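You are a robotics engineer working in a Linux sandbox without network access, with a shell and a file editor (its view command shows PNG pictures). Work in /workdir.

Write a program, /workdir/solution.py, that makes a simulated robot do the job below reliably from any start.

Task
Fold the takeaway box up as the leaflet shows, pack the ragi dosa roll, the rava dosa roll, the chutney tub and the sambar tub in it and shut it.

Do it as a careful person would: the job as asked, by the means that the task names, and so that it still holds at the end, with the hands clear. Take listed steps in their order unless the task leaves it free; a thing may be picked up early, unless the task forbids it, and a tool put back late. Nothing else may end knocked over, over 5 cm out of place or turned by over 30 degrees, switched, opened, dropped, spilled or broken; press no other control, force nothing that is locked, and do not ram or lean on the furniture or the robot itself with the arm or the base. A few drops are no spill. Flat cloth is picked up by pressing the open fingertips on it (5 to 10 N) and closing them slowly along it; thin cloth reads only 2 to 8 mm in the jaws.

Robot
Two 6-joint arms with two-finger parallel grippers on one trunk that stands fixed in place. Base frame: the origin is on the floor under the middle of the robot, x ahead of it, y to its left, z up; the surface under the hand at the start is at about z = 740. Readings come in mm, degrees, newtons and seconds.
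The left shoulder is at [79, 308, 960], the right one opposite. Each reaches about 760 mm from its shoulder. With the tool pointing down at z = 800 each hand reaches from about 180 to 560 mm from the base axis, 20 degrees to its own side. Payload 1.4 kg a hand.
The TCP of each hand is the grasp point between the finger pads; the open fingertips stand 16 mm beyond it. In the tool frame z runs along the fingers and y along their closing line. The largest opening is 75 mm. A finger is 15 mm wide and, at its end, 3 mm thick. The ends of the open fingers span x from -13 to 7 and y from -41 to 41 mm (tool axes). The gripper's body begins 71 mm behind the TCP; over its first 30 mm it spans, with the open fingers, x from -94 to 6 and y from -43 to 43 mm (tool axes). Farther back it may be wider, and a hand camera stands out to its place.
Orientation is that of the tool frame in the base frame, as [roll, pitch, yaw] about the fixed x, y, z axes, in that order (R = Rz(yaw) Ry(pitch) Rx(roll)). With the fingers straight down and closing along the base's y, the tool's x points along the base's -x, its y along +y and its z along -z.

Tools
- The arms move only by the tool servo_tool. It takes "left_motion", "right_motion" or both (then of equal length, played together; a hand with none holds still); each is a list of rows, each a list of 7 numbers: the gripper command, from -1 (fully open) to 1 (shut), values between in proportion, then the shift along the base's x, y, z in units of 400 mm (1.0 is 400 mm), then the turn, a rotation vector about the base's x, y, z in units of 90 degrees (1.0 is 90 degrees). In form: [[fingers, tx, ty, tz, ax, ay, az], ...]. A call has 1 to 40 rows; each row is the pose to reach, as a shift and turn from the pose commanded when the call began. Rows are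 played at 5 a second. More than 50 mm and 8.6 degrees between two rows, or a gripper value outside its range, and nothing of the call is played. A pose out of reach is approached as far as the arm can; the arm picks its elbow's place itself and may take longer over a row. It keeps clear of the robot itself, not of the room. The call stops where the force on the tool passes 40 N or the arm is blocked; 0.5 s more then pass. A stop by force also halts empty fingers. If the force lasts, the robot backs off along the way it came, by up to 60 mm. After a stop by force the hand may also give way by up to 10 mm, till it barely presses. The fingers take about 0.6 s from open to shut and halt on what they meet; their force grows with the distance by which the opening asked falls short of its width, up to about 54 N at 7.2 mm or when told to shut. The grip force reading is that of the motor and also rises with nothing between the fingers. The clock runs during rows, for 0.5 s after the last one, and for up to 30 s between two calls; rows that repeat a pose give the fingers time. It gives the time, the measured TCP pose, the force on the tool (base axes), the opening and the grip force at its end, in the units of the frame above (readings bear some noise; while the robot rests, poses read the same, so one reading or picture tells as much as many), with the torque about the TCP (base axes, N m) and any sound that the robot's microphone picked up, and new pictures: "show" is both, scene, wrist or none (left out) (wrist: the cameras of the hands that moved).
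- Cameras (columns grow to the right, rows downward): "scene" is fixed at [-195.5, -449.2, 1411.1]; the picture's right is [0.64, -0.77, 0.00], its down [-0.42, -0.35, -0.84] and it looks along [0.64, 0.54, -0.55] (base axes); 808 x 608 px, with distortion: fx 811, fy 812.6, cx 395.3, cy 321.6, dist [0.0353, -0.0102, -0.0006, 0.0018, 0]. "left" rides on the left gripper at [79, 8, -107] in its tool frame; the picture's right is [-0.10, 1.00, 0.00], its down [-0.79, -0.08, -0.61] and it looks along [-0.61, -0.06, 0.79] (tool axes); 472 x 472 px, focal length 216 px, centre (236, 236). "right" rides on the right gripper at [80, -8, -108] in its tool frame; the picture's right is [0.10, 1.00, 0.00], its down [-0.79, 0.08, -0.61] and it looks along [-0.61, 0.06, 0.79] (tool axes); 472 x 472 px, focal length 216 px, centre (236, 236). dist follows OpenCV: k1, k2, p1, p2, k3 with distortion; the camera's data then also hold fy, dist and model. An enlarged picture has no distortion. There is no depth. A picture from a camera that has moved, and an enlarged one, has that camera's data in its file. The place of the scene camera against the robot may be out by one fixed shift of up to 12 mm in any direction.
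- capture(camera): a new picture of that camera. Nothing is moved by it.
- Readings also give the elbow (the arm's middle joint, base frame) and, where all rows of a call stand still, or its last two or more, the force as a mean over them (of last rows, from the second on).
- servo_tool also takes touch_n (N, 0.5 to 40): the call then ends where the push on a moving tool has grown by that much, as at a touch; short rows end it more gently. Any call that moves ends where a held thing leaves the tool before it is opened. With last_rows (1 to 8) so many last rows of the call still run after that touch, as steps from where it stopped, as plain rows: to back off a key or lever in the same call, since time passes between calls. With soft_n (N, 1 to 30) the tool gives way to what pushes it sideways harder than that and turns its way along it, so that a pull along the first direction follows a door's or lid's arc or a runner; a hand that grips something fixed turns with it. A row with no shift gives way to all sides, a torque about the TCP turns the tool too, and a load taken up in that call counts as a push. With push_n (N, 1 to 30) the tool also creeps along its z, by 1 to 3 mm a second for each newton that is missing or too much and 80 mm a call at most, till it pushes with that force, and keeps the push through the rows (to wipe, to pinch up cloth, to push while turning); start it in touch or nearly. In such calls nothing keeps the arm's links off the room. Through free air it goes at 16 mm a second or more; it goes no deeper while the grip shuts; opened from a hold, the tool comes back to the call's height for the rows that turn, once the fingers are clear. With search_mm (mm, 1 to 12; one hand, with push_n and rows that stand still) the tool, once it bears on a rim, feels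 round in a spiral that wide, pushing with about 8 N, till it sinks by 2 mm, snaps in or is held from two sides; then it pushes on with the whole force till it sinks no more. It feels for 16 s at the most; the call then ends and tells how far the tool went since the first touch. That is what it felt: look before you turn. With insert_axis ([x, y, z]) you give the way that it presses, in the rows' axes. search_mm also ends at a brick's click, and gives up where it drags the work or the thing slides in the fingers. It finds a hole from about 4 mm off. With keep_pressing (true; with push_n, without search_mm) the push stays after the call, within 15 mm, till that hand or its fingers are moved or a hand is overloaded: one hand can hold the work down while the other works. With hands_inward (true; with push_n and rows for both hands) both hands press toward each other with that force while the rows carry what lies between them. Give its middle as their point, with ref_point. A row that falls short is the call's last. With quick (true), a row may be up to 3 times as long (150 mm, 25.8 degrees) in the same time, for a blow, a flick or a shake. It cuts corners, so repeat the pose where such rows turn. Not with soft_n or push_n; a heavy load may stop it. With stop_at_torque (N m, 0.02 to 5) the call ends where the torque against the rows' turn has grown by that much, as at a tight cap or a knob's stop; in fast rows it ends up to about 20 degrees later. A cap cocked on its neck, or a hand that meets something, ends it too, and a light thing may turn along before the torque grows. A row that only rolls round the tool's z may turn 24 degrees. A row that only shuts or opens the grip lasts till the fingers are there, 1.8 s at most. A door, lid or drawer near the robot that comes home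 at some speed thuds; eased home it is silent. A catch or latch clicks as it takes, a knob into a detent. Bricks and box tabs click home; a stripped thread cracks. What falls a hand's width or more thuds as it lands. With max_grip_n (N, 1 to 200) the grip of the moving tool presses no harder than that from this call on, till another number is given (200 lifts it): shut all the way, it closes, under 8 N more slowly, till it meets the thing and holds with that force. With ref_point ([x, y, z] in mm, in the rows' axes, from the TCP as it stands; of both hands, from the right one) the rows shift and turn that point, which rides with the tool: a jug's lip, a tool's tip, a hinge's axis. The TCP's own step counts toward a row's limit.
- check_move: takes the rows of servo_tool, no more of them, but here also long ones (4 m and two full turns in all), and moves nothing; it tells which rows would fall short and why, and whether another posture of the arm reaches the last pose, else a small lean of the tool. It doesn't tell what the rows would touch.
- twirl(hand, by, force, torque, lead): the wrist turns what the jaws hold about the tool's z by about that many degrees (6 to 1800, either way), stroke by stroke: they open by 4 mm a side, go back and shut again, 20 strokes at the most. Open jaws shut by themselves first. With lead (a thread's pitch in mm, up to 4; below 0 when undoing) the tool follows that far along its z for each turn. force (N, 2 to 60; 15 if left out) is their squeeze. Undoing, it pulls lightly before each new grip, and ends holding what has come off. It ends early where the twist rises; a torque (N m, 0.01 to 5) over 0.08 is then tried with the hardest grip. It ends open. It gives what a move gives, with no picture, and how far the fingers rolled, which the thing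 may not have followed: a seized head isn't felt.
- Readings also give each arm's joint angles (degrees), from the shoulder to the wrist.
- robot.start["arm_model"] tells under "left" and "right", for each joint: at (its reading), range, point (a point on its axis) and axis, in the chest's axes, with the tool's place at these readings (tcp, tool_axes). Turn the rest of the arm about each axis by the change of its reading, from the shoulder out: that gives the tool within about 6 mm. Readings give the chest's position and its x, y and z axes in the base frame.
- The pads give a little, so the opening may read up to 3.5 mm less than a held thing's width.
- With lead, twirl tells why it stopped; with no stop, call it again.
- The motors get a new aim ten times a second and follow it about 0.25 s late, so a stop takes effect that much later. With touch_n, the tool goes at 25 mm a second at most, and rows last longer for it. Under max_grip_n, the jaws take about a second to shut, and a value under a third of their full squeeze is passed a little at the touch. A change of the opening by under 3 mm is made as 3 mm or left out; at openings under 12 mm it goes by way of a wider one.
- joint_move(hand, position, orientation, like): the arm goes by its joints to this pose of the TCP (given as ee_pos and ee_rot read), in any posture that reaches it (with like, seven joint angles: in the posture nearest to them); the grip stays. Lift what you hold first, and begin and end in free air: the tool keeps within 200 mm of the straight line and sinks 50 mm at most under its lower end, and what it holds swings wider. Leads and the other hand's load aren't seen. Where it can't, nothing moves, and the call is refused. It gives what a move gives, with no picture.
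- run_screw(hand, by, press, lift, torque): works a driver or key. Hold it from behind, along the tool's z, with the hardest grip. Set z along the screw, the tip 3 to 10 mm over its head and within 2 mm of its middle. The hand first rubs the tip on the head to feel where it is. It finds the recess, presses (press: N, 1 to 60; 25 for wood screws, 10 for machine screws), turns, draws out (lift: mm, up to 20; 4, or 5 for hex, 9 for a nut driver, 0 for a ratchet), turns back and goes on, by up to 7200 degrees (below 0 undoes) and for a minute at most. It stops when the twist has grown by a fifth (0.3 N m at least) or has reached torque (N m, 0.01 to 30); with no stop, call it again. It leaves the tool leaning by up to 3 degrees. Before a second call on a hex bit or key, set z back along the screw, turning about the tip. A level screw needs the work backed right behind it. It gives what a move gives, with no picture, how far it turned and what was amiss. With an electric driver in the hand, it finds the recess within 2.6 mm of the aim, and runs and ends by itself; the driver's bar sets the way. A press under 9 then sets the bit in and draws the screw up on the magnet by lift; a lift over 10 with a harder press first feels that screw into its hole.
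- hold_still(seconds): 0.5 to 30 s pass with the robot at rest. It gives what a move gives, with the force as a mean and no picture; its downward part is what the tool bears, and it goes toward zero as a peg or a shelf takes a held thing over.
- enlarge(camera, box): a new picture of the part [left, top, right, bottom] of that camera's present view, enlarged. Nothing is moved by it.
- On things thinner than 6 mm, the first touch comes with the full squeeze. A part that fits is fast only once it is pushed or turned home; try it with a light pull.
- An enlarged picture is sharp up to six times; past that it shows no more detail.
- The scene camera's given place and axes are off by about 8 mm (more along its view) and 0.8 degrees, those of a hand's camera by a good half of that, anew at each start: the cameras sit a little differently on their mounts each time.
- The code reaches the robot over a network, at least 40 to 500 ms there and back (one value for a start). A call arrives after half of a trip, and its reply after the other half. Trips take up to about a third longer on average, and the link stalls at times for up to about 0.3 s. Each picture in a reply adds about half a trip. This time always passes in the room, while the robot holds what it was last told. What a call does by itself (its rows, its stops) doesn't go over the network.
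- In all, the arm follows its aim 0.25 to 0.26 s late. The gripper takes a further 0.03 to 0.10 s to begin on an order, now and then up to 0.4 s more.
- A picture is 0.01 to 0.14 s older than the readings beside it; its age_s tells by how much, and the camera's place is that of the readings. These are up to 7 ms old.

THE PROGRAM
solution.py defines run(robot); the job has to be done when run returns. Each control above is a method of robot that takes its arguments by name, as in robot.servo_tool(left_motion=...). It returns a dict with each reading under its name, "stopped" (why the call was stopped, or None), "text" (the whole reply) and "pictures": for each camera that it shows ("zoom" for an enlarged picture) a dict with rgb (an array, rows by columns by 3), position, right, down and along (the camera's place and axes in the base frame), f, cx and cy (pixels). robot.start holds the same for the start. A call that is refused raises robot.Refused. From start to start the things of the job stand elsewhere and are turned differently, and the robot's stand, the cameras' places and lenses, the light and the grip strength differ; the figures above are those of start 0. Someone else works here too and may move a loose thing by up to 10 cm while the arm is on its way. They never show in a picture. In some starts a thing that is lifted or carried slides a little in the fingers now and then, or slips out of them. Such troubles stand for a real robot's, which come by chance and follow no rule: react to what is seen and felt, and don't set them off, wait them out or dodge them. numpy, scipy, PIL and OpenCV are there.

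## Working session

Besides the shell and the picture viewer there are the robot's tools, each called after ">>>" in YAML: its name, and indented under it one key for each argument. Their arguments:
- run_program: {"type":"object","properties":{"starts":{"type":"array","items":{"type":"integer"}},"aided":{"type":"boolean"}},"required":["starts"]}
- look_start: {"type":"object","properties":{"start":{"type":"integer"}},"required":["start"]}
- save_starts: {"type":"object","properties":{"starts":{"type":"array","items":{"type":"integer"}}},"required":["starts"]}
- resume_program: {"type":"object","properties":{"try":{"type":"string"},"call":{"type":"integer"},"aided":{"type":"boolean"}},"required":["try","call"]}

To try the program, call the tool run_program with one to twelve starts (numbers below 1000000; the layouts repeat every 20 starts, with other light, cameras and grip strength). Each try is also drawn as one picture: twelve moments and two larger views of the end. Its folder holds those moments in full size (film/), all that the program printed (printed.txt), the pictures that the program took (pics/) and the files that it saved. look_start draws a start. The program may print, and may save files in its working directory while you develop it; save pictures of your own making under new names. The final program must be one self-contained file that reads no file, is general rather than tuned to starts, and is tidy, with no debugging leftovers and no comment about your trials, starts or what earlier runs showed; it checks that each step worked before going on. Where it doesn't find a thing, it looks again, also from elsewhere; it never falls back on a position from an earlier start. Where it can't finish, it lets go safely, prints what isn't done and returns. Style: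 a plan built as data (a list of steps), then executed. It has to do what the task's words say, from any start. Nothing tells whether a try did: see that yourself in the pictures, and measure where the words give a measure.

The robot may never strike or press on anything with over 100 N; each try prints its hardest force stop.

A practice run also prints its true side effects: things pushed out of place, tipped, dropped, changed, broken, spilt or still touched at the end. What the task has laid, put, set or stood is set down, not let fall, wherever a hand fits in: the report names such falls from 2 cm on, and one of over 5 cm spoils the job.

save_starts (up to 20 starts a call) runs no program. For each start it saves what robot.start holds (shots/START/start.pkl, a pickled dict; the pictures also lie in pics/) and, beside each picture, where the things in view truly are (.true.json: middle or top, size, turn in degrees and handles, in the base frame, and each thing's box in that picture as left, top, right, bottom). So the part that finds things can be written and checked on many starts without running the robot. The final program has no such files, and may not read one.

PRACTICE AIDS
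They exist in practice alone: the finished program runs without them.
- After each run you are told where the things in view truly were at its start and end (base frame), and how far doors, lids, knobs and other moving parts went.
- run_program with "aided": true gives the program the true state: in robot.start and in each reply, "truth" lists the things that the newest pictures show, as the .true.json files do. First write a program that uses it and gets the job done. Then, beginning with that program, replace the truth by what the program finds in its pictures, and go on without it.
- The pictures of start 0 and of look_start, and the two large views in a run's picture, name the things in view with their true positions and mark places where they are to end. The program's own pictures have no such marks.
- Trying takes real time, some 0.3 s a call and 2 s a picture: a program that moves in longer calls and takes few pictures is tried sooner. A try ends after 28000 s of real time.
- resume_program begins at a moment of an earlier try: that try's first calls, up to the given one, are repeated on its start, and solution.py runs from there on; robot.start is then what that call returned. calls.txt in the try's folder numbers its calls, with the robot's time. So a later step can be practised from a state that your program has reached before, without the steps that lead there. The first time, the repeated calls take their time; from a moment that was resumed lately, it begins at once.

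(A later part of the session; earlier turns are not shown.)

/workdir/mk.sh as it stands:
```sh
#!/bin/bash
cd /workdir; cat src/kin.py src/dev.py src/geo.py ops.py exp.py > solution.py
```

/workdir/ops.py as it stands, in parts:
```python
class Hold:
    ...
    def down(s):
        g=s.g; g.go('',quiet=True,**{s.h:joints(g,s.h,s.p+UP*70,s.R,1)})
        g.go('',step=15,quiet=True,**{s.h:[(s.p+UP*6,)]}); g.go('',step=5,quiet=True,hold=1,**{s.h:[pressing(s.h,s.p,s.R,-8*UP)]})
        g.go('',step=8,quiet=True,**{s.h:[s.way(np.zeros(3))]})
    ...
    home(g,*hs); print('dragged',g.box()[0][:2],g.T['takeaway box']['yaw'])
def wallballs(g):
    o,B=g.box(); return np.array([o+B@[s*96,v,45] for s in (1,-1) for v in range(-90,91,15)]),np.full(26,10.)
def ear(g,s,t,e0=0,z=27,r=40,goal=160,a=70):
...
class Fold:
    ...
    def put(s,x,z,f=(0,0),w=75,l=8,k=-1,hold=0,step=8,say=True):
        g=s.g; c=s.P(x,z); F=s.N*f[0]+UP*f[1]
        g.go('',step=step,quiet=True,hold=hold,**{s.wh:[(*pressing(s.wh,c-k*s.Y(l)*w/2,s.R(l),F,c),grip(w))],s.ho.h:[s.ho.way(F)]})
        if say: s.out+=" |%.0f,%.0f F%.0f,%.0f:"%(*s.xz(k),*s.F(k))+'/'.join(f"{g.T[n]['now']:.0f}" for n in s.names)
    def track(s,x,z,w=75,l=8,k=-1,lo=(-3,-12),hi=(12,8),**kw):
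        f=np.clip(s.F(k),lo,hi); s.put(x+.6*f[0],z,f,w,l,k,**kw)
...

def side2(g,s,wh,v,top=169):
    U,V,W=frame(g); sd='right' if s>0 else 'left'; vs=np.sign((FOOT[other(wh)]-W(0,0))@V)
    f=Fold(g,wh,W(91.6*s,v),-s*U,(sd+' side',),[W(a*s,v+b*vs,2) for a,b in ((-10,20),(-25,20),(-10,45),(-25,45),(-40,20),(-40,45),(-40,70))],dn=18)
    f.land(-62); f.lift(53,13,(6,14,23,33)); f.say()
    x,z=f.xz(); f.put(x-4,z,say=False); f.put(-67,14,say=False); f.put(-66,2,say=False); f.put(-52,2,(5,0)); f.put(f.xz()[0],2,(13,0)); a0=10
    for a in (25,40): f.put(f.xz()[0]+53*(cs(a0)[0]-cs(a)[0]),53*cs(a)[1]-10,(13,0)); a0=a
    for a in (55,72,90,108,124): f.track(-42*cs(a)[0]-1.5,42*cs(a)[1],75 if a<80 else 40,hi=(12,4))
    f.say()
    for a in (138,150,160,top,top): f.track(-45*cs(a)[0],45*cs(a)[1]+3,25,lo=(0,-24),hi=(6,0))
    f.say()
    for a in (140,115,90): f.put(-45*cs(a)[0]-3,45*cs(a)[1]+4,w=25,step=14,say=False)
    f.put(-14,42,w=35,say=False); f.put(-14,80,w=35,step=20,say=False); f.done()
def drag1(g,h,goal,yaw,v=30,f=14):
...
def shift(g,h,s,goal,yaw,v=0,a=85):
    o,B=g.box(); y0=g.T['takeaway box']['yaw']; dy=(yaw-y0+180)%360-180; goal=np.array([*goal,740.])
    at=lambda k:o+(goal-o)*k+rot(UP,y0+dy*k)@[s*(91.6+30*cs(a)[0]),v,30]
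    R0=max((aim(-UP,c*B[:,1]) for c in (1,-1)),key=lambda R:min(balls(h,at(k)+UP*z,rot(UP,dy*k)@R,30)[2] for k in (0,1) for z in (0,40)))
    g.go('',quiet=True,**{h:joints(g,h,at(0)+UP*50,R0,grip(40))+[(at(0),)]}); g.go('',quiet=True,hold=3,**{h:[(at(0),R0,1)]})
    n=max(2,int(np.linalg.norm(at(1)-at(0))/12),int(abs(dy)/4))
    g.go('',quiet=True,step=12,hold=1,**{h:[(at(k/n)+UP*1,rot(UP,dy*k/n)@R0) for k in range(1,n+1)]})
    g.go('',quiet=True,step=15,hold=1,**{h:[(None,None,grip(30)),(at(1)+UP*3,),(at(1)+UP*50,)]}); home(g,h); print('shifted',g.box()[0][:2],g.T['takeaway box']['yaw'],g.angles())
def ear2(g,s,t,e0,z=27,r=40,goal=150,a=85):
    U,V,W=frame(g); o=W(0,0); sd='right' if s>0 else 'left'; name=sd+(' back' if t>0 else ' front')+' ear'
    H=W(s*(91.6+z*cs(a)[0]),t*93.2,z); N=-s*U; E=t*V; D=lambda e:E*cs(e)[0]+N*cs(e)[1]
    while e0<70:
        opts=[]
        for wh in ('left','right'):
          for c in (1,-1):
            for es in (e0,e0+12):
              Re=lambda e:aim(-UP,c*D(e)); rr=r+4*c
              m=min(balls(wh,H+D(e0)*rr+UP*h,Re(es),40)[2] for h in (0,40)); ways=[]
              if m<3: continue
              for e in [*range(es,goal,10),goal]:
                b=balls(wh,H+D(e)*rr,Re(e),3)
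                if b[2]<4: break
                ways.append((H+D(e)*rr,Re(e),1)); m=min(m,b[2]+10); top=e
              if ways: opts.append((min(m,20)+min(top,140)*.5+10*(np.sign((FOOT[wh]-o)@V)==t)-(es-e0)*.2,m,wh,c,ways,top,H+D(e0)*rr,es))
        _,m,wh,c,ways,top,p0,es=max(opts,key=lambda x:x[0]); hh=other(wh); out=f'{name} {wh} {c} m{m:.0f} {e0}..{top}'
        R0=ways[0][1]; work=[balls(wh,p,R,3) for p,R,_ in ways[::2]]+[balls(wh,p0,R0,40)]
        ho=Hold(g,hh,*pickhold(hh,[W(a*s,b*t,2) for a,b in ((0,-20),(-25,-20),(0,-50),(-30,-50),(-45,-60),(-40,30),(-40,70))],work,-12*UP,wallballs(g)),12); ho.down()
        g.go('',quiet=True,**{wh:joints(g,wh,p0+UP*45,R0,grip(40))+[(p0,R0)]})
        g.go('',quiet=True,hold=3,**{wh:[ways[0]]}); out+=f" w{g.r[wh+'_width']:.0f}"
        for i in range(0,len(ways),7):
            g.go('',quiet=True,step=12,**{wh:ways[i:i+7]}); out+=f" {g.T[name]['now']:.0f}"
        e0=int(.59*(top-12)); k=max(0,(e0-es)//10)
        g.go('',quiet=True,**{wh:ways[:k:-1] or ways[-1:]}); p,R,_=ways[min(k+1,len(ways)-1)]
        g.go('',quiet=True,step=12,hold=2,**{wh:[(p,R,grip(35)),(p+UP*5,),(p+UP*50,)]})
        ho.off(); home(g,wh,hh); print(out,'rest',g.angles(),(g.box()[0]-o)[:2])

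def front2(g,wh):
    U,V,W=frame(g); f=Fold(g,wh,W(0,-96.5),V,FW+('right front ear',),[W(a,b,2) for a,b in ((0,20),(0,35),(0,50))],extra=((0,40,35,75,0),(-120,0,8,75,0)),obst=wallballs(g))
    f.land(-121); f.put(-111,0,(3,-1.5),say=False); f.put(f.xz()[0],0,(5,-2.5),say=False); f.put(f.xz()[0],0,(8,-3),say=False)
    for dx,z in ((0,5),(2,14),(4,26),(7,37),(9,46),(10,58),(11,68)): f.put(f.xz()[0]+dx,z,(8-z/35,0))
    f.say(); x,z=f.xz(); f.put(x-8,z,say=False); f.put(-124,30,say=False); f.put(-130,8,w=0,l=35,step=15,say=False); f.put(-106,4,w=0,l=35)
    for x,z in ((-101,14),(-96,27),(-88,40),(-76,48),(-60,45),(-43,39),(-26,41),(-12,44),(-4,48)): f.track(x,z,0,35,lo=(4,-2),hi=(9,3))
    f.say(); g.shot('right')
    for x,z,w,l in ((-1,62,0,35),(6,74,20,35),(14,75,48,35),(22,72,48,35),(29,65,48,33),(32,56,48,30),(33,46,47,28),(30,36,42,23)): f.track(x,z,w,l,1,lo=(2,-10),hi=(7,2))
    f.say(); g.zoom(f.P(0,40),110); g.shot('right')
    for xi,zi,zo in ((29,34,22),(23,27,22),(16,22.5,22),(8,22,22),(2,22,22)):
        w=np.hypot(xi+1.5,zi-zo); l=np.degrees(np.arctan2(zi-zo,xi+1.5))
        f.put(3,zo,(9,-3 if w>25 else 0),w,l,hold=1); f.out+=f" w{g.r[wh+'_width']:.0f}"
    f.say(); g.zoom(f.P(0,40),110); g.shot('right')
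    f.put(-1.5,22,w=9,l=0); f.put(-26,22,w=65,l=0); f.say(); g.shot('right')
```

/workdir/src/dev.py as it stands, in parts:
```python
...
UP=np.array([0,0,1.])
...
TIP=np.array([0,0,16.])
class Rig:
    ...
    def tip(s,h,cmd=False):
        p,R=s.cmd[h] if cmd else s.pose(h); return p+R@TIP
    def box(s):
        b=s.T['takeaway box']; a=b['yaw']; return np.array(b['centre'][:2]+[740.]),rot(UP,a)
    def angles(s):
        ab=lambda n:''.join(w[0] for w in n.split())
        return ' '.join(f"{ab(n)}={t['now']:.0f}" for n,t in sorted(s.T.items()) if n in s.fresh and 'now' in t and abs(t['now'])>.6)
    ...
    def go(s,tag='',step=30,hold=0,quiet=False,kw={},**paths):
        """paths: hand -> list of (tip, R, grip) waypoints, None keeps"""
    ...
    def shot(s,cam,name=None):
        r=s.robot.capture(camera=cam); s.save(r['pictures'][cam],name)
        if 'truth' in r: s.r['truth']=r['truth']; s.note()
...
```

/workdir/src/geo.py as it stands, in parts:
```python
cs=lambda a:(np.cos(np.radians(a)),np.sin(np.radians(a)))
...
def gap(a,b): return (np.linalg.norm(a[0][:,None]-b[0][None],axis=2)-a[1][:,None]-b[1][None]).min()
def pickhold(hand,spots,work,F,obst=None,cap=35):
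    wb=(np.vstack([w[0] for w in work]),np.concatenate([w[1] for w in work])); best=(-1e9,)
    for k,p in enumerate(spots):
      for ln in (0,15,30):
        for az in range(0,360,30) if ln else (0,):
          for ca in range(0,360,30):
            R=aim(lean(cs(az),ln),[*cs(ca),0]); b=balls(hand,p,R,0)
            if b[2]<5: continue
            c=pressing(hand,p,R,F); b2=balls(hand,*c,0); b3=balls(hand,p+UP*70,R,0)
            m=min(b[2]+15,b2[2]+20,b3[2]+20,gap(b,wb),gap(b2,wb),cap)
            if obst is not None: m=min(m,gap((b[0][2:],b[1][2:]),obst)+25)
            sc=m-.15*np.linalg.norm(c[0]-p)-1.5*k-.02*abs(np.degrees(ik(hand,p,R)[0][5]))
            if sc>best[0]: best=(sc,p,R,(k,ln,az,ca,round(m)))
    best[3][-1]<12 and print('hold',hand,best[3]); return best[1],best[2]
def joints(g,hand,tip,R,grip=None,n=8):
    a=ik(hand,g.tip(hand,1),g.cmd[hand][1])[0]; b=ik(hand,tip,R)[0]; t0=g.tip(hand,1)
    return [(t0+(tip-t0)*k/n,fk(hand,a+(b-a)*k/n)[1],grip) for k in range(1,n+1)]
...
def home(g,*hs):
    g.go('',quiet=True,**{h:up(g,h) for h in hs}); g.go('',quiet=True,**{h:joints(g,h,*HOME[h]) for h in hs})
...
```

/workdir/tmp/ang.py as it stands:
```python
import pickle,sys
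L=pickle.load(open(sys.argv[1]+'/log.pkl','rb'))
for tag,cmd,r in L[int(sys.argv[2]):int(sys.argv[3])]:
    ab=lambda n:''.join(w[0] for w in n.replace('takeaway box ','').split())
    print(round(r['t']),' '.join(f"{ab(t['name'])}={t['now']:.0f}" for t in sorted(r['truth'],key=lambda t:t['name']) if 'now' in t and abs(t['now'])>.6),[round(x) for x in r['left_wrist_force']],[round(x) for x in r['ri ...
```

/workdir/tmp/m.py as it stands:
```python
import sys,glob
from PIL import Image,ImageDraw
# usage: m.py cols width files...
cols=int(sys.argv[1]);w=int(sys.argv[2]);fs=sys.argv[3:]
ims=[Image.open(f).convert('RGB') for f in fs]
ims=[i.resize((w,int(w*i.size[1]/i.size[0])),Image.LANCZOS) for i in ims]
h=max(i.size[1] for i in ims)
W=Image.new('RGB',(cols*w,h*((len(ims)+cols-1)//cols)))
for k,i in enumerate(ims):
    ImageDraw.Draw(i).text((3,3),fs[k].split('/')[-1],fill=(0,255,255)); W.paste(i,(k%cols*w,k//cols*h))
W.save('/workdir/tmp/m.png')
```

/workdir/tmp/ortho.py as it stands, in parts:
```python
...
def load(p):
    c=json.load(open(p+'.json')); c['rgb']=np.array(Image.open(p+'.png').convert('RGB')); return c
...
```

View /workdir/tmp/m.png

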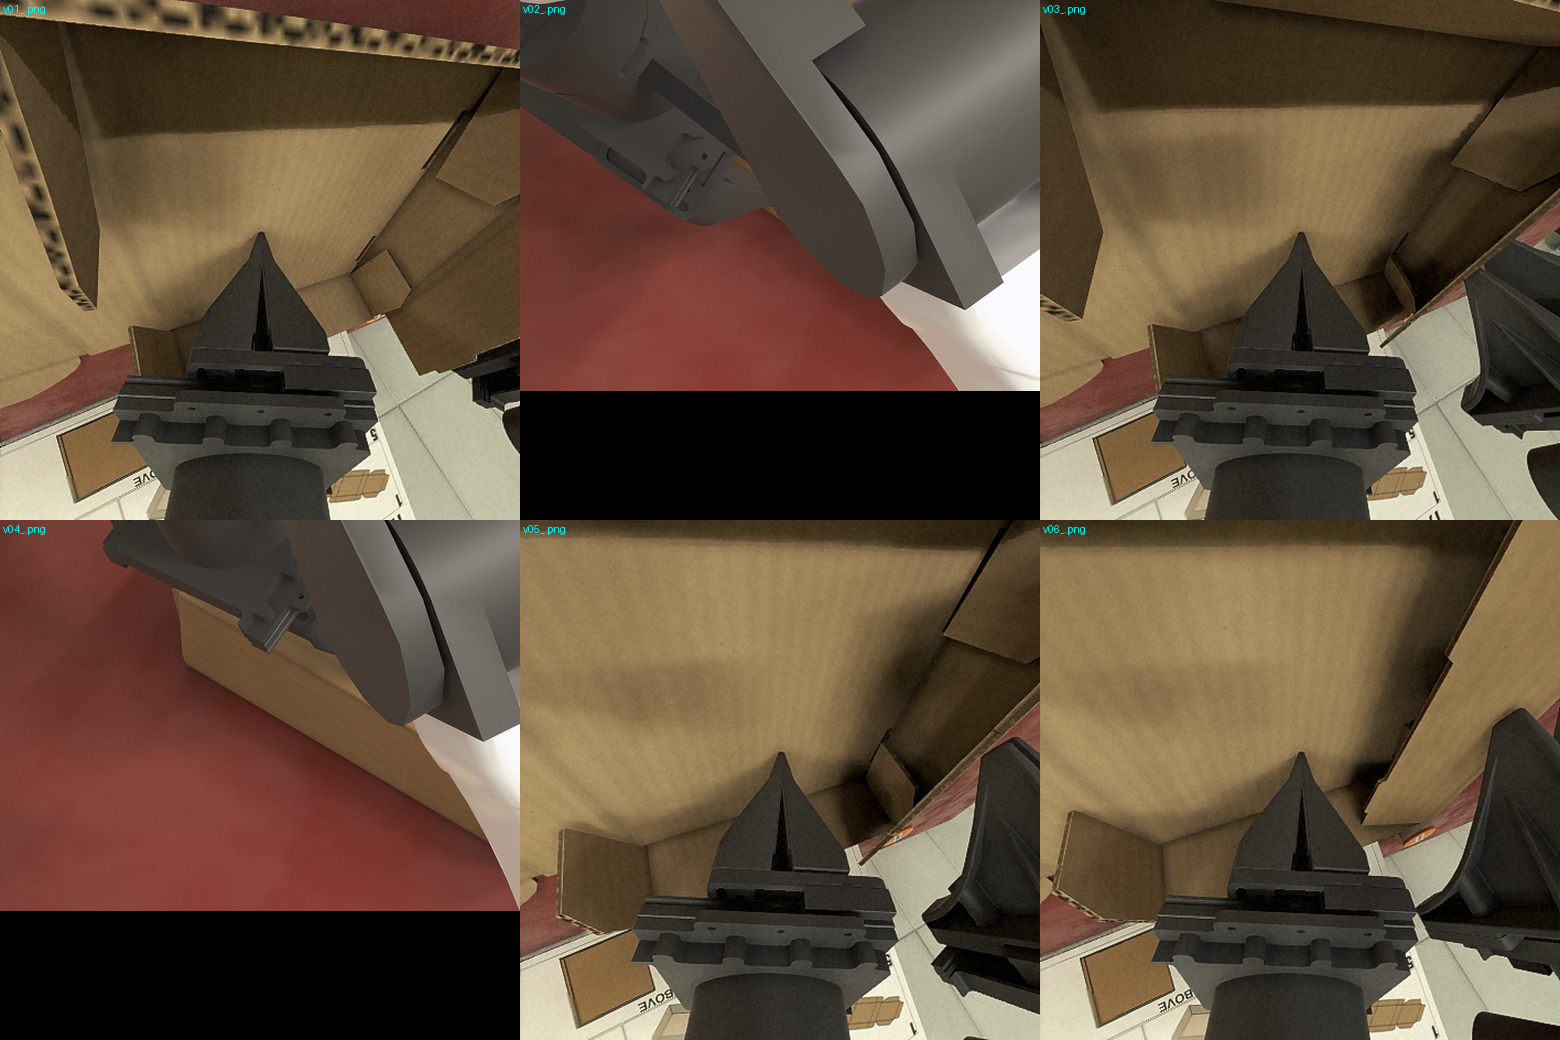

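```bash
cd /workdir
python3 - <<'E'
s=open('/workdir/ops.py').read()
s=s.replace("for a in (138,150,160,top,top): f.track(-45*cs(a)[0],45*cs(a)[1]+3,25,lo=(0,-24),hi=(6,0))","for x,z in ((36,33),(43,26),(47,17),(48,9),(48,4),(48,3)): f.track(x,z,25,lo=(2,-22),hi=(5,0))")
s=s.replace("for a in (55,72,90,108,124): f.track(-42*cs(a)[0]-1.5,42*cs(a)[1],75 if a<80 else 40,hi=(12,4))","for a in (55,75,95,112,126): f.track(-44*cs(a)[0]-1.5,44*cs(a)[1],75 if a<80 else 40,lo=(0,-4),hi=(9,2))")
s=s.replace("for a in (140,115,90): f.put(-45*cs(a)[0]-3,45*cs(a)[1]+4,w=25,step=14,say=False)","for a in (150,125,105,88): f.put(-45*cs(a)[0]-3,45*cs(a)[1]+2,w=25,step=9,say=False)")
s=s.replace("o,B=g.box(); return np.array([o+B@[s*96,v,45] for s in (1,-1) for v in range(-90,91,15)]),np.full(26,10.)","o,B=g.box(); P=[o+B@[s*94,v,52] for s in (1,-1) for v in range(-90,91,15)]+[o+B@[s*(94-r*cs(e)[1]),t*(93+r*cs(e)[0]),50] for s in (1,-1) for t in (1,-1) for e in (-40,70,90) for r in (20,40,58)]; return np.array(P),np.full(len(P),2.)")
s=s.replace("def ear2(g,s,t,e0,z=27,r=40,goal=150,a=85)","def ear2(g,s,t,e0,z=27,r=40,goal=161,a=90)").replace("min(top,140)*.5","min(top,155)*.5").replace("while e0<70:","while e0<80:").replace("k=max(0,(e0-es)//10)","k=max(0,(e0+3-es)//10)")
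s=s.replace("g.go('',quiet=True,**{s.h:joints(g,s.h,s.p+UP*70,s.R,1)})","g.go('',quiet=True,**{s.h:joints(g,s.h,s.p+UP*95,s.R,1)})")
s=s.replace("for x,z,w,l in ((-1,62,0,35),(6,74,20,35),(14,75,48,35),(22,72,48,35),(29,65,48,33),(32,56,48,30),(33,46,47,28),(30,36,42,23)): f.track(x,z,w,l,1,lo=(2,-10),hi=(7,2))","for x,z,w,l in ((-4,64,0,35),(5,82,20,35),(15,83,52,35),(25,78,52,35),(33,68,52,33),(37,57,52,30),(36,45,50,26),(31,35,43,21)): f.track(x,z,w,l,1,lo=(0,-9),hi=(4,1))")
s=s.replace("FW+('right front ear',),[W(a,b,2) for a,b in ((0,20),(0,35),(0,50))],extra=((0,40,35","FW+('right front ear','right side','left side'),[W(a,b,2) for a,b in ((0,20),(0,35),(0,50))],extra=((0,40,35")
open('/workdir/ops.py','w').write(s)
s=open('/workdir/src/geo.py').read().replace("gap((b[0][2:],b[1][2:]),obst)+25)","gap((b[0][2:],b[1][2:]),obst)+12)")
open('/workdir/src/geo.py','w').write(s)
E
cat > exp.py <<'E'
def run(robot):
    g=Rig(robot); home(g,'left','right')
    side2(g,1,'left',-30)
    shift(g,'left',1,(370,0),140,v=-20,a=90)
    side2(g,-1,'right',40)
    shift(g,'left',1,(385,30),178,v=-20,a=90)
    for s,t in ((1,1),(-1,1),(1,-1),(-1,-1)): ear2(g,s,t,-45)
    g.shot('left'); print(g.angles()); g.shot('right'); print(g.angles())
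E
./mk.sh
```

```text
(no output)
```

>>> run_program:
  starts: [5]
  aided: true

```text
start 5: the program crashed; ended at 323 s after 142 calls; force stops 5, the hardest at 48 N; side effects: none; picture: runs/036_start5/film.png
truly, at the start (base frame, mm): takeaway box middle [407.0, 28.0, 741.0], turned 161.0 degrees; ragi dosa roll middle [550.0, -489.0, 756.0], turned -71.0 degrees; takeaway box inside top [406.0, 26.0, 743.0], turned 161.0 degrees; rava dosa roll middle [568.0, -547.0, 756.0], turned -74.0 degrees; chutney tub middle [325.0, 354.0, 754.0], turned 168.0 degrees; sambar tub middle [636.0, 238.0, 754.0], turned 30.0 degrees; takeaway box lid middle [328.0, -200.0, 741.0], turned to 0.0 degrees (shut 90.0, open 0.0); takeaway box lid flap middle [290.0, -308.0, 741.0], turned to 0.0 degrees (shut 90.0, open 0.0); takeaway box left lid wing middle [428.0, -239.0, 741.0], turned to 0.0 degrees (shut 90.0, open 0.0); takeaway box right lid wing middle [224.0, -168.0, 741.0], turned to 0.0 degrees (shut 90.0, open 0.0); takeaway box back wall middle [366.0, -89.0, 741.0], turned to -0.0 degrees (shut 90.0, open 0.0); takeaway box left back ear middle [478.0, -127.0, 742.0], turned to 0.0 degrees (shut 90.0, open 0.0); takeaway box right back ear middle [255.0, -50.0, 742.0], turned to 0.0 degrees (shut 90.0, open 0.0); takeaway box right front ear middle [335.0, 182.0, 741.0], turned to 0.0 degrees (shut 90.0, open 0.0); takeaway box left side middle [518.0, -11.0, 741.0], turned to -0.0 degrees (shut 90.0, open 0.0); takeaway box right side middle [295.0, 66.0, 741.0], turned to -0.0 degrees (shut 90.0, open 0.0)
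truly, at the end (base frame, mm): takeaway box middle [338.0, 47.0, 741.0], turned -154.0 degrees; ragi dosa roll middle [550.0, -489.0, 756.0], turned -71.0 degrees; takeaway box inside top [339.0, 46.0, 743.0], turned -154.0 degrees; rava dosa roll middle [568.0, -547.0, 756.0], turned -74.0 degrees; chutney tub middle [325.0, 354.0, 754.0], turned 168.0 degrees; sambar tub middle [636.0, 238.0, 754.0], turned 30.0 degrees; takeaway box right lid wing middle [348.0, -220.0, 742.0], turned to 0.1 degrees (shut 90.0, open 0.0); takeaway box left front ear middle [391.0, 209.0, 742.0], turned to 0.6 degrees (shut 90.0, open 0.0); takeaway box inner wall middle [258.0, 211.0, 742.0], turned to 0.0 degrees (shut 90.0, open 0.0); takeaway box wall top middle [271.0, 185.0, 742.0], turned to 0.0 degrees (shut 90.0, open 0.0); takeaway box lid flap middle [493.0, -272.0, 742.0], turned to 0.1 degrees (shut 90.0, open 0.0); takeaway box front wall middle [284.0, 158.0, 742.0], turned to 0.5 degrees (shut 90.0, open 0.0); takeaway box lid middle [444.0, -170.0, 741.0], turned to -0.0 degrees (shut 90.0, open 0.0); takeaway box right back ear middle [327.0, -81.0, 767.0], turned to 54.8 degrees (shut 90.0, open 0.0); takeaway box right front ear middle [190.0, 105.0, 769.0], turned to -35.9 degrees (shut 90.0, open 0.0); takeaway box left side middle [445.0, 99.0, 742.0], turned to 0.8 degrees (shut 90.0, open 0.0)
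truly, parts that move: takeaway box lid turns from 90 (shut) to 0 (open) degrees: 0 at the start, -0.1 to 1.4 on the way, -0 at the end; takeaway box lid flap turns from 90 (shut) to 0 (open) degrees: 0 at the start, 0 to 0.1 on the way, 0.1 at the end; takeaway box left lid wing turns from 90 (shut) to 0 (open) degrees: 0 at the start, 0 to 0.7 on the way, 0.7 at the end; takeaway box right lid wing turns from 90 (shut) to 0 (open) degrees: 0 at the start, 0 to 0.1 on the way, 0.1 at the end; takeaway box back wall turns from 90 (shut) to 0 (open) degrees: -0 at the start, -2 to 0.1 on the way, 0 at the end; takeaway box left back ear turns from 90 (shut) to 0 (open) degrees: 0 at the start, 0 to 0.3 on the way, 0.3 at the end; takeaway box right back ear turns from 90 (shut) to 0 (open) degrees: 0 at the start, -78.9 to 106.5 on the way, 54.8 at the end; takeaway box right front ear turns from 90 (shut) to 0 (open) degrees: 0 at the start, -78.9 to 0 on the way, -35.9 at the end
margin 28
 |-57,1 F4,-5:0 |-50,2 F7,-5:0 |-48,2 F13,-8:0 |-47,6 F13,-1:4 |-46,14 F13,-2:12 |-43,21 F13,-1:21 |-39,31 F13,-4:32 [0. 0.]
 |-48,3 F5,-3:11 |-45,5 F13,-7:13 |-41,15 F14,-7:24 |-36,25 F14,-4:37 |-25,37 F10,-6:56 |1,43 F7,-4:86 |17,45 F5,-2:110 |22,42 F4,-4:117 |31,37 F3,-5:131 [1. 0.]
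  !!  59 stopped in row 1 (left hand): the force on the tool passed its limit at 42 N (th
 |36,34 F5,-9:137 |40,29 F7,-16:145 |45,18 F7,-19:160 |44,13 F8,-28:162 |41,9 F9,-34:162 |43,17 F0,0:161 [1. 0.]
rest rfe=-43 [0. 0.]
shifted [368.   6.] 141.0 rfe=-43 rs=92
margin 55
  !!  109 stopped in row 3 (left hand): the force on the tool passed its limit at 46 N (th
  !!  117 stopped in row 3 (left hand): the force on the tool passed its limit at 48 N (th
  !!  121 stopped in row 4 (left hand): the force on the tool passed its limit at 42 N (th
  !!  127 stopped in row 3 (left hand): the force on the tool passed its limit at 45 N (th
  !!  130  right(row 2: the arm would meet the other arm; short by 6.0 mm an
 |-42,-1 F-0,-1:0 |-31,-2 F0,0:0 |7,-3 F2,0:0 |23,6 F8,-1:0 |11,10 F0,0:0 |30,17 F8,4:0 |32,20 F0,0:0 [ 7. -5.]
 |-35,1 F0,1:0 |8,2 F0,1:0 |33,14 F6,-2:0 |32,25 F16,-0:0 |8,35 F0,0:0 |-11,42 F-0,1:0 |3,45 F-0,-0:0 |15,40 F0,1:0 |25,35 F0,2:0 [-1.  3.]
 |43,33 F0,-0:0 |49,27 F0,-1:0 |53,17 F1,-1:0 |55,10 F0,-2:0 |55,4 F0,-1:0 |54,3 F0,-1:0 [-6.  9.]
rest rfe=-42 rs=93 [-22.  24.]
shifted [397.  16.] 176.0 rbe=-42 rfe=-42
right back ear right 1 m19 -45..67 w2 27 66 rest rbe=26 rfe=-42 [-3. -1.]
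right back ear right -1 m52 32..161 w2 75 106 rest ls=1 rbe=55 rfe=-36 [-58.  31.]
left back ear right 1 m13 -45..161 w0 0 0 0 rest ls=1 rbe=55 rfe=-36 [-1.  0.]
Traceback (most recent call last):
  File "solution.py", line 419, in run
    for s,t in ((1,1),(-1,1),(1,-1),(-1,-1)): ear2(g,s,t,-45)
                                              ~~~~^^^^^^^^^^^
  File "solution.py", line 387, in ear2
    _,m,wh,c,ways,top,p0,es=max(opts,key=lambda x:x[0]); hh=other(wh); out=f'{name} {wh} {c} m{m:.0f} {e0}..{top}'
                            ~~~^^^^^^^^^^^^^^^^^^^^^^^^
ValueError: max() iterable argument is empty
```

```bash
cd /workdir && python3 tmp/ang.py runs/036_start5 24 56 | cut -c1-90; echo; python3 tmp/ang.py runs/031_start5 30 46 | cut -c1-90
```

```text
47 rs=86 [-9, 6, 3] [4, -4, 23]
49 rs=110 [-7, 6, 1] [4, -3, 24]
50 rs=117 [-8, 4, 3] [6, -1, 22]
51 rs=131 [-6, 3, 4] [2, -1, 22]
53 rbe=-5 rfe=-5 rs=137 [-7, 2, 7] [1, -4, 22]
54 rbe=-20 rfe=-20 rs=145 [-8, 1, 16] [6, -2, 22]
56 rbe=-70 rfe=-70 rs=160 [-5, -2, 19] [3, -3, 20]
57 rbe=-79 rfe=-79 rs=162 [-7, -2, 33] [2, -4, 21]
58 rbe=-79 rfe=-79 rs=162 [-8, -2, 38] [3, -3, 22]
59 rbe=-78 rfe=-78 rs=161 [-2, -2, 20] [-5, -3, 5]
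61 rbe=-73 rfe=-73 rs=158 [2, -4, 6] [4, 0, 22]
63 rbe=-43 rfe=-43 rs=125 [1, -3, 0] [3, 1, 25]
64 rbe=-43 rfe=-43 rs=98 [4, -2, -1] [3, 0, 25]
65 rbe=-43 rfe=-43 rs=94 [2, -1, -1] [4, 0, 27]
67 rbe=-43 rfe=-43 rs=94 [1, -1, -1] [5, -1, 25]
68 rbe=-43 rfe=-43 rs=94 [1, -1, -1] [4, 0, 26]
70 rbe=-43 rfe=-43 rs=94 [1, 0, -2] [6, 2, -1]
72 rbe=-43 rfe=-43 rs=94 [0, 0, -2] [-8, -4, -1]
76 rfe=-43 [0, 0, 1] [4, 0, -1]
81 rbe=-43 rfe=-43 rs=94 [-1, 0, 1] [2, 0, 0]
83 rbe=-43 rfe=-43 rs=92 [-2, 2, 0] [2, 0, 0]
85 rbe=-43 rfe=-43 rs=92 [3, -4, 0] [1, 0, -1]
88 rbe=-43 rfe=-43 rs=92 [0, 0, -2] [1, -1, 0]
89 rbe=-43 rfe=-43 rs=92 [0, 0, -2] [1, 0, 0]
94 rfe=-43 rs=92 [0, -1, 0] [0, 0, 0]
95 rfe=-43 rs=92 [-5, 0, -1] [0, -1, 0]
102 rbe=-43 rfe=-43 rs=92 [0, 1, 2] [1, 0, -1]
104 rbe=-43 rfe=-43 rs=92 [-2, 4, 2] [1, 0, 0]
106 rbe=-43 rfe=-43 rs=124 [1, 0, 8] [0, 0, 0]
108 rbe=-43 rfe=-43 rs=135 [-5, 6, 27] [1, 0, 0]
110 rbe=-43 rfe=-42 rs=119 [-1, 0, 8] [0, 0, -1]
114 rbe=-43 rfe=-42 rs=119 [1, 0, 6] [-9, -5, -1]

68 rs=36 [-12, 4, -3] [11, -4, 23]
69 rs=72 [-8, 6, 11] [7, -6, 22]
70 rs=99 [-9, 3, -2] [5, -5, 22]
72 rs=115 [1, 0, 2] [8, -1, 22]
73 rs=112 [-2, 0, 2] [5, -2, 22]
75 rs=119 [-3, -1, 2] [6, 0, 22]
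76 rs=132 [-5, 3, 4] [1, -3, 24]
78 rbe=-10 rfe=-10 rs=140 [-7, 5, 12] [3, -3, 23]
79 rbe=-28 rfe=-28 rs=148 [-4, 4, 25] [7, -2, 22]
80 rbe=-79 rfe=-79 rs=162 [-4, 3, 30] [6, -3, 23]
82 rbe=-79 rfe=-79 rs=162 [-6, 4, 31] [7, -3, 23]
84 rbe=-41 rfe=-41 rs=131 [1, 1, -2] [4, -3, 23]
85 rbe=-41 rfe=-41 rs=105 [4, -2, -1] [0, -3, 22]
86 rbe=-41 rfe=-41 rs=91 [6, -2, -2] [-1, -2, 21]
87 rbe=-41 rfe=-41 rs=91 [1, 0, 0] [1, -2, 21]
89 rbe=-41 rfe=-41 rs=91 [0, 1, -1] [1, -3, 22]
```

```bash
cd /workdir
awk '$2>84 && $2<104' runs/036_start5/calls.txt | head -12
python3 - <<'E'
s=open('/workdir/ops.py').read()
s=s.replace("for a,b in ((-10,20),(-25,20),(-10,45),(-25,45),(-40,20),(-40,45),(-40,70))],dn=18)","for a,b in ((0,45),(0,70),(0,95),(-20,45),(-20,70),(-20,95))],dn=18,obst=obst)").replace("def side2(g,s,wh,v,top=169):","def side2(g,s,wh,v,obst=None):")
s=s.replace("for x,z in ((36,33),(43,26),(47,17),(48,9),(48,4),(48,3)): f.track(x,z,25,lo=(2,-22),hi=(5,0))","for x,z in ((36,33),(43,26),(46,18),(46,13),(46,13)): f.track(x,z,25,lo=(2,-20),hi=(4,0))")
s=s.replace("f.put(-14,42,w=35,say=False); f.put(-14,80,w=35,step=20,say=False)","f.put(-12,46,w=45,say=False); f.put(-12,80,w=45,step=20,say=False)")
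s=s.replace("def wallballs(g):","def wallballs(g,ss=(1,-1)):").replace("[o+B@[s*94,v,52] for s in (1,-1)","[o+B@[s*94,v,52] for s in ss").replace("50] for s in (1,-1) for t","50] for s in ss for t")
open('/workdir/ops.py','w').write(s)
s=open('/workdir/src/geo.py').read().replace("gap((b[0][2:],b[1][2:]),obst)+12)","gap((b[0][2:],b[1][2:]),obst)*2+5)")
open('/workdir/src/geo.py','w').write(s)
E
cat > exp.py <<'E'
def run(robot):
    g=Rig(robot); home(g,'left','right')
    side2(g,-1,'right',40,wallballs(g,(1,)))
    shift(g,'left',1,(385,30),178,v=-20,a=90)
    for s,t in ((1,1),(-1,1),(1,-1),(-1,-1)): ear2(g,s,t,-45)
    g.shot('left'); print(g.angles()); g.shot('right'); print(g.angles())
E
./mk.sh
```

```text
46 84.9 s servo_tool
47 87.5 s servo_tool
48 88.6 s servo_tool
49 93.5 s servo_tool
50 95.3 s servo_tool
51 101.8 s servo_tool
52 103.5 s servo_tool
```

>>> resume_program:
  try: "036_start5"
  call: 49
  aided: true

```text
start 5: the program ran to its end; ended at 442 s after 138 calls; force stops 1, the hardest at 42 N; side effects: none; picture: runs/037_start5/film.png
truly, at the start (base frame, mm): takeaway box middle [407.0, 28.0, 741.0], turned 161.0 degrees; ragi dosa roll middle [550.0, -489.0, 756.0], turned -71.0 degrees; takeaway box inside top [406.0, 26.0, 743.0], turned 161.0 degrees; rava dosa roll middle [568.0, -547.0, 756.0], turned -74.0 degrees; chutney tub middle [325.0, 354.0, 754.0], turned 168.0 degrees; sambar tub middle [636.0, 238.0, 754.0], turned 30.0 degrees; takeaway box lid middle [328.0, -200.0, 741.0], turned to 0.0 degrees (shut 90.0, open 0.0); takeaway box lid flap middle [290.0, -308.0, 741.0], turned to 0.0 degrees (shut 90.0, open 0.0); takeaway box left lid wing middle [428.0, -239.0, 741.0], turned to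 0.0 degrees (shut 90.0, open 0.0); takeaway box right lid wing middle [224.0, -168.0, 741.0], turned to 0.0 degrees (shut 90.0, open 0.0); takeaway box back wall middle [366.0, -89.0, 741.0], turned to -0.0 degrees (shut 90.0, open 0.0); takeaway box left back ear middle [478.0, -127.0, 742.0], turned to 0.0 degrees (shut 90.0, open 0.0); takeaway box right back ear middle [255.0, -50.0, 742.0], turned to 0.0 degrees (shut 90.0, open 0.0); takeaway box right front ear middle [335.0, 182.0, 741.0], turned to 0.0 degrees (shut 90.0, open 0.0); takeaway box left side middle [518.0, -11.0, 741.0], turned to -0.0 degrees (shut 90.0, open 0.0); takeaway box right side middle [295.0, 66.0, 741.0], turned to -0.0 degrees (shut 90.0, open 0.0)
truly, at the end (base frame, mm): takeaway box middle [386.0, 27.0, 741.0], turned 178.0 degrees; ragi dosa roll middle [550.0, -489.0, 756.0], turned -71.0 degrees; takeaway box inside top [386.0, 25.0, 743.0], turned 178.0 degrees; rava dosa roll middle [568.0, -547.0, 756.0], turned -74.0 degrees; chutney tub middle [325.0, 354.0, 754.0], turned 168.0 degrees; sambar tub middle [636.0, 238.0, 754.0], turned 30.0 degrees; takeaway box lid flap middle [375.0, -328.0, 741.0], turned to 0.0 degrees (shut 90.0, open 0.0); takeaway box lid middle [378.0, -215.0, 742.0], turned to -0.1 degrees (shut 90.0, open 0.0); takeaway box right lid wing middle [270.0, -215.0, 742.0], turned to 0.0 degrees (shut 90.0, open 0.0); takeaway box inner wall middle [392.0, 209.0, 742.0], turned to -0.0 degrees (shut 90.0, open 0.0); takeaway box wall top middle [391.0, 180.0, 742.0], turned to -0.0 degrees (shut 90.0, open 0.0); takeaway box right front ear middle [328.0, 124.0, 767.0], turned to 86.1 degrees (shut 90.0, open 0.0); takeaway box front wall middle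 [390.0, 150.0, 742.0], turned to 0.6 degrees (shut 90.0, open 0.0); takeaway box left lid wing middle [486.0, -222.0, 742.0], turned to 0.0 degrees (shut 90.0, open 0.0); takeaway box back wall middle [382.0, -97.0, 742.0], turned to 0.1 degrees (shut 90.0, open 0.0); takeaway box right back ear middle [322.0, -67.0, 767.0], turned to 84.8 degrees (shut 90.0, open 0.0)
truly, parts that move: takeaway box lid turns from 90 (shut) to 0 (open) degrees: 0 at the start, -0.1 to 0 on the way, -0.1 at the end; takeaway box lid flap turns from 90 (shut) to 0 (open) degrees: 0 at the start, 0 to 0 on the way, 0 at the end; takeaway box left lid wing turns from 90 (shut) to 0 (open) degrees: 0 at the start, 0 to 0 on the way, 0 at the end; takeaway box right lid wing turns from 90 (shut) to 0 (open) degrees: 0 at the start, 0 to 0 on the way, 0 at the end; takeaway box back wall turns from 90 (shut) to 0 (open) degrees: -0 at the start, -0.9 to 0.6 on the way, 0.1 at the end; takeaway box left back ear turns from 90 (shut) to 0 (open) degrees: 0 at the start, 0 to 0.2 on the way, 0.2 at the end; takeaway box right back ear turns from 90 (shut) to 0 (open) degrees: 0 at the start, -78.9 to 160.8 on the way, 84.8 at the end; takeaway box right front ear turns from 90 (shut) to 0 (open) degrees: 0 at the start, -78.9 to 159.8 on the way, 86.1 at the end
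margin 55
 |-56,1 F4,-2:0 |-46,0 F5,-4:0 |-40,0 F11,-4:-0 |-27,3 F10,3:2 |12,12 F2,2:0 |54,20 F1,1:0 |97,29 F1,1:0 [-13.  14.]
 |-37,2 F1,-1:0 |-17,1 F7,1:0 |-14,10 F14,3:10 |-10,23 F15,3:24 |7,37 F0,0:6 |-12,42 F0,2:6 |2,45 F0,1:6 |15,40 F0,2:6 |23,36 F1,2:6 [-14.  15.]
 |42,32 F0,2:6 |48,27 F1,-1:6 |52,18 F1,-1:6 |52,14 F1,-1:6 |52,14 F1,-2:6 [-14.  15.]
rest ls=6 rfe=-42 rs=92 [-14.  15.]
shifted [386.  29.] 177.0 rbe=-42 rfe=-42
right back ear right 1 m11 -45..67 w2 28 67 rest rbe=28 rfe=-42 [ 0. -1.]
right back ear right -1 m49 32..161 w2 92 161 rest fw=1 rbe=85 rfe=-42 [ 0. -2.]
left back ear right 1 m28 -45..161 w0 0 0 0 0 rest fw=1 rbe=85 rfe=-42 [ 1. -2.]
right front ear left 1 m22 -45..57 w2 27 57 rest fw=1 rbe=85 rfe=17 [-2.  1.]
right front ear left -1 m59 26..161 w2 85 154 160 rest rbe=85 rfe=86 [-2.  1.]
left front ear left 1 m34 -45..161 w0 0 0 0 rest rbe=85 rfe=86 [1. 1.]
rbe=85 rfe=86
rbe=85 rfe=86
```

```bash
cd /workdir && cat > tmp/hl.py <<'E'
import pickle,sys
exec(open('src/kin.py').read()); exec(open('src/dev.py').read())
L=pickle.load(open(sys.argv[1]+'/log.pkl','rb'))
for tag,cmd,r in L[int(sys.argv[2]):int(sys.argv[3])]:
    o=f"{r['t']:.0f}"
    for h in ('left','right'):
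        p,R=cmd[h]; pm=np.array(r[h+'_ee_pos']); Rm=Rot.from_euler('xyz',r[h+'_ee_rot'],degrees=True).as_matrix(); tip=pm+Rm@TIP
        o+=f" {h[0]} {tip.round().astype(int)} z{(Rm[:,2]*100).round().astype(int)} F{np.round(r[h+'_wrist_force']).astype(int)}"
    b=[t for t in r['truth'] if t['name']=='takeaway box']
    print(o,b and (b[0]['centre'],b[0]['yaw'],b[0]['tilt']))
E
python3 tmp/hl.py runs/037_start5 3 16; python3 tmp/m.py 2 700 runs/037_start5/film/0[12]*.png
```

```text
105 l [402  49 750] z[-25 -43 -87] F[-4  0  2] r [ 331 -331  900] z[   0    0 -100] F[0 0 0] ([368.0, 6.0, 741.0], 141.0, 0)
107 l [404  50 743] z[-24 -43 -87] F[ 0  2 11] r [ 331 -331  900] z[   0    0 -100] F[ 0  0 -1] ([368.0, 6.0, 741.0], 141.0, 0)
108 l [404  51 741] z[-25 -43 -87] F[-4  1 19] r [ 331 -331  900] z[   0    0 -100] F[-2  0 -1] ([368.0, 6.0, 741.0], 141.0, 0)
112 l [404  51 741] z[-25 -43 -87] F[-2  0 16] r [ 434 -100  836] z[-11   8 -99] F[-9 -5  0] ([368.0, 6.0, 741.0], 141.0, 0)
114 l [404  51 741] z[-25 -44 -87] F[ 1  0 19] r [ 434 -100  766] z[-11   8 -99] F[-4 -3  1] ([368.0, 6.0, 741.0], 141.0, 0)
116 l [404  51 741] z[-25 -44 -86] F[ 0  0 19] r [434 -99 744] z[-11   8 -99] F[1 1 5] ([368.0, 6.0, 741.0], 141.0, 0)
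118 l [404  50 741] z[-25 -44 -86] F[ 2  3 19] r [429 -94 745] z[-10   8 -99] F[7 1 1] ([368.0, 6.0, 741.0], 141.0, 0)
119 l [405  50 741] z[-25 -44 -86] F[-5  4 17] r [421 -88 746] z[-13  11 -99] F[ 0 -3  5] ([368.0, 6.0, 741.0], 141.0, 0)
121 l [405  50 742] z[-25 -44 -86] F[ 2  3 16] r [416 -84 745] z[-12  10 -99] F[14 -4  6] ([367.0, 7.0, 741.0], 141.0, 0)
122 l [404  52 742] z[-25 -43 -87] F[-2  5 17] r [400 -85 749] z[-17   8 -98] F[ 7 -5 -3] ([360.0, 13.0, 741.0], 136.0, 0)
123 l [403  53 741] z[-25 -42 -87] F[-2  5 18] r [372 -60 761] z[-24  15 -96] F[ 5  2 -2] ([355.0, 20.0, 741.0], 131.0, 0)
125 l [403  54 741] z[-25 -43 -87] F[ 1  3 18] r [340 -31 771] z[-24  17 -96] F[ 4  3 -2] ([355.0, 20.0, 741.0], 131.0, 0)
127 l [403  54 741] z[-25 -43 -87] F[-1  4 17] r [308  -3 779] z[-24  17 -96] F[ 4  2 -1] ([355.0, 20.0, 741.0], 131.0, 0)
```

```bash
cd /workdir
python3 - <<'E'
s=open('/workdir/ops.py').read()
s=s.replace("for a,b in ((0,45),(0,70),(0,95),(-20,45),(-20,70),(-20,95))],dn=18,obst=obst)","for a,b in ((0,30),(0,45),(-12,45),(0,60))],dn=22,obst=obst)")
open('/workdir/ops.py','w').write(s)
E

```

```text
(no output)
```

>>> resume_program:
  try: "036_start5"
  call: 49
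  aided: true

```text
start 5: the program ran to its end; ended at 445 s after 138 calls; force stops 0; side effects: none; picture: runs/038_start5/film.png
truly, at the start (base frame, mm): takeaway box middle [407.0, 28.0, 741.0], turned 161.0 degrees; ragi dosa roll middle [550.0, -489.0, 756.0], turned -71.0 degrees; takeaway box inside top [406.0, 26.0, 743.0], turned 161.0 degrees; rava dosa roll middle [568.0, -547.0, 756.0], turned -74.0 degrees; chutney tub middle [325.0, 354.0, 754.0], turned 168.0 degrees; sambar tub middle [636.0, 238.0, 754.0], turned 30.0 degrees; takeaway box lid middle [328.0, -200.0, 741.0], turned to 0.0 degrees (shut 90.0, open 0.0); takeaway box lid flap middle [290.0, -308.0, 741.0], turned to 0.0 degrees (shut 90.0, open 0.0); takeaway box left lid wing middle [428.0, -239.0, 741.0], turned to 0.0 degrees (shut 90.0, open 0.0); takeaway box right lid wing middle [224.0, -168.0, 741.0], turned to 0.0 degrees (shut 90.0, open 0.0); takeaway box back wall middle [366.0, -89.0, 741.0], turned to -0.0 degrees (shut 90.0, open 0.0); takeaway box left back ear middle [478.0, -127.0, 742.0], turned to 0.0 degrees (shut 90.0, open 0.0); takeaway box right back ear middle [255.0, -50.0, 742.0], turned to 0.0 degrees (shut 90.0, open 0.0); takeaway box right front ear middle [335.0, 182.0, 741.0], turned to 0.0 degrees (shut 90.0, open 0.0); takeaway box left side middle [518.0, -11.0, 741.0], turned to -0.0 degrees (shut 90.0, open 0.0); takeaway box right side middle [295.0, 66.0, 741.0], turned to -0.0 degrees (shut 90.0, open 0.0)
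truly, at the end (base frame, mm): takeaway box middle [387.0, 27.0, 741.0], turned 178.0 degrees; ragi dosa roll middle [550.0, -489.0, 756.0], turned -71.0 degrees; takeaway box inside top [387.0, 25.0, 743.0], turned 178.0 degrees; rava dosa roll middle [568.0, -547.0, 756.0], turned -74.0 degrees; chutney tub middle [325.0, 354.0, 754.0], turned 168.0 degrees; sambar tub middle [636.0, 238.0, 754.0], turned 30.0 degrees; takeaway box lid flap middle [377.0, -328.0, 742.0], turned to 0.0 degrees (shut 90.0, open 0.0); takeaway box lid middle [380.0, -215.0, 742.0], turned to -0.0 degrees (shut 90.0, open 0.0); takeaway box right lid wing middle [272.0, -215.0, 742.0], turned to 0.0 degrees (shut 90.0, open 0.0); takeaway box inner wall middle [392.0, 209.0, 742.0], turned to -0.0 degrees (shut 90.0, open 0.0); takeaway box wall top middle [391.0, 180.0, 742.0], turned to -0.0 degrees (shut 90.0, open 0.0); takeaway box right front ear middle [328.0, 123.0, 767.0], turned to 86.3 degrees (shut 90.0, open 0.0); takeaway box front wall middle [391.0, 150.0, 742.0], turned to 0.4 degrees (shut 90.0, open 0.0); takeaway box left lid wing middle [488.0, -221.0, 742.0], turned to 0.0 degrees (shut 90.0, open 0.0); takeaway box back wall middle [384.0, -97.0, 742.0], turned to 0.0 degrees (shut 90.0, open 0.0); takeaway box right back ear middle [323.0, -67.0, 767.0], turned to 85.3 degrees (shut 90.0, open 0.0)
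truly, parts that move: takeaway box lid turns from 90 (shut) to 0 (open) degrees: 0 at the start, -0.1 to 0.2 on the way, -0 at the end; takeaway box lid flap turns from 90 (shut) to 0 (open) degrees: 0 at the start, 0 to 0 on the way, 0 at the end; takeaway box left lid wing turns from 90 (shut) to 0 (open) degrees: 0 at the start, 0 to 0 on the way, 0 at the end; takeaway box right lid wing turns from 90 (shut) to 0 (open) degrees: 0 at the start, 0 to 0 on the way, 0 at the end; takeaway box back wall turns from 90 (shut) to 0 (open) degrees: -0 at the start, -0.7 to 0.5 on the way, 0 at the end; takeaway box left back ear turns from 90 (shut) to 0 (open) degrees: 0 at the start, 0 to 0.2 on the way, 0.2 at the end; takeaway box right back ear turns from 90 (shut) to 0 (open) degrees: 0 at the start, -42.6 to 161.4 on the way, 85.3 at the end; takeaway box right front ear turns from 90 (shut) to 0 (open) degrees: 0 at the start, -42.6 to 159.9 on the way, 86.3 at the end
margin 55
 |-55,0 F4,-2:0 |-45,0 F5,-3:0 |-40,-0 F11,-3:-0 |-27,4 F10,2:3 |12,13 F2,1:0 |55,21 F1,1:0 |98,29 F1,1:0 [-13.  16.]
 |-37,1 F1,-0:0 |-16,1 F7,-0:-0 |-13,10 F14,3:10 |-9,23 F14,2:24 |7,37 F0,-0:6 |-14,42 F0,1:6 |3,45 F0,-1:6 |15,39 F0,2:6 |23,36 F1,1:6 [-14.  16.]
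 |41,33 F1,1:6 |49,26 F1,-0:6 |52,19 F1,-2:6 |52,13 F1,-1:6 |52,13 F1,-1:6 [-14.  15.]
rest rfe=-42 rs=92 [-14.  15.]
shifted [387.  28.] 178.0 rbe=-42 rfe=-42
right back ear right 1 m16 -45..67 w2 29 68 rest rbe=29 rfe=-42 [0. 0.]
right back ear right -1 m52 32..161 w2 93 161 rest rbe=86 rfe=-42 [ 0. -2.]
left back ear right 1 m28 -45..161 w0 0 0 0 0 rest rbe=86 rfe=-42 [ 0. -1.]
right front ear left 1 m22 -45..57 w2 27 57 rest rbe=85 rfe=17 [-1.  1.]
right front ear left -1 m59 26..161 w2 85 155 160 rest rbe=85 rfe=86 [-1.  1.]
left front ear left 1 m34 -45..161 w0 0 0 0 rest rbe=85 rfe=86 [1. 1.]
rfe=86 rs=91
rbe=85 rfe=86
```

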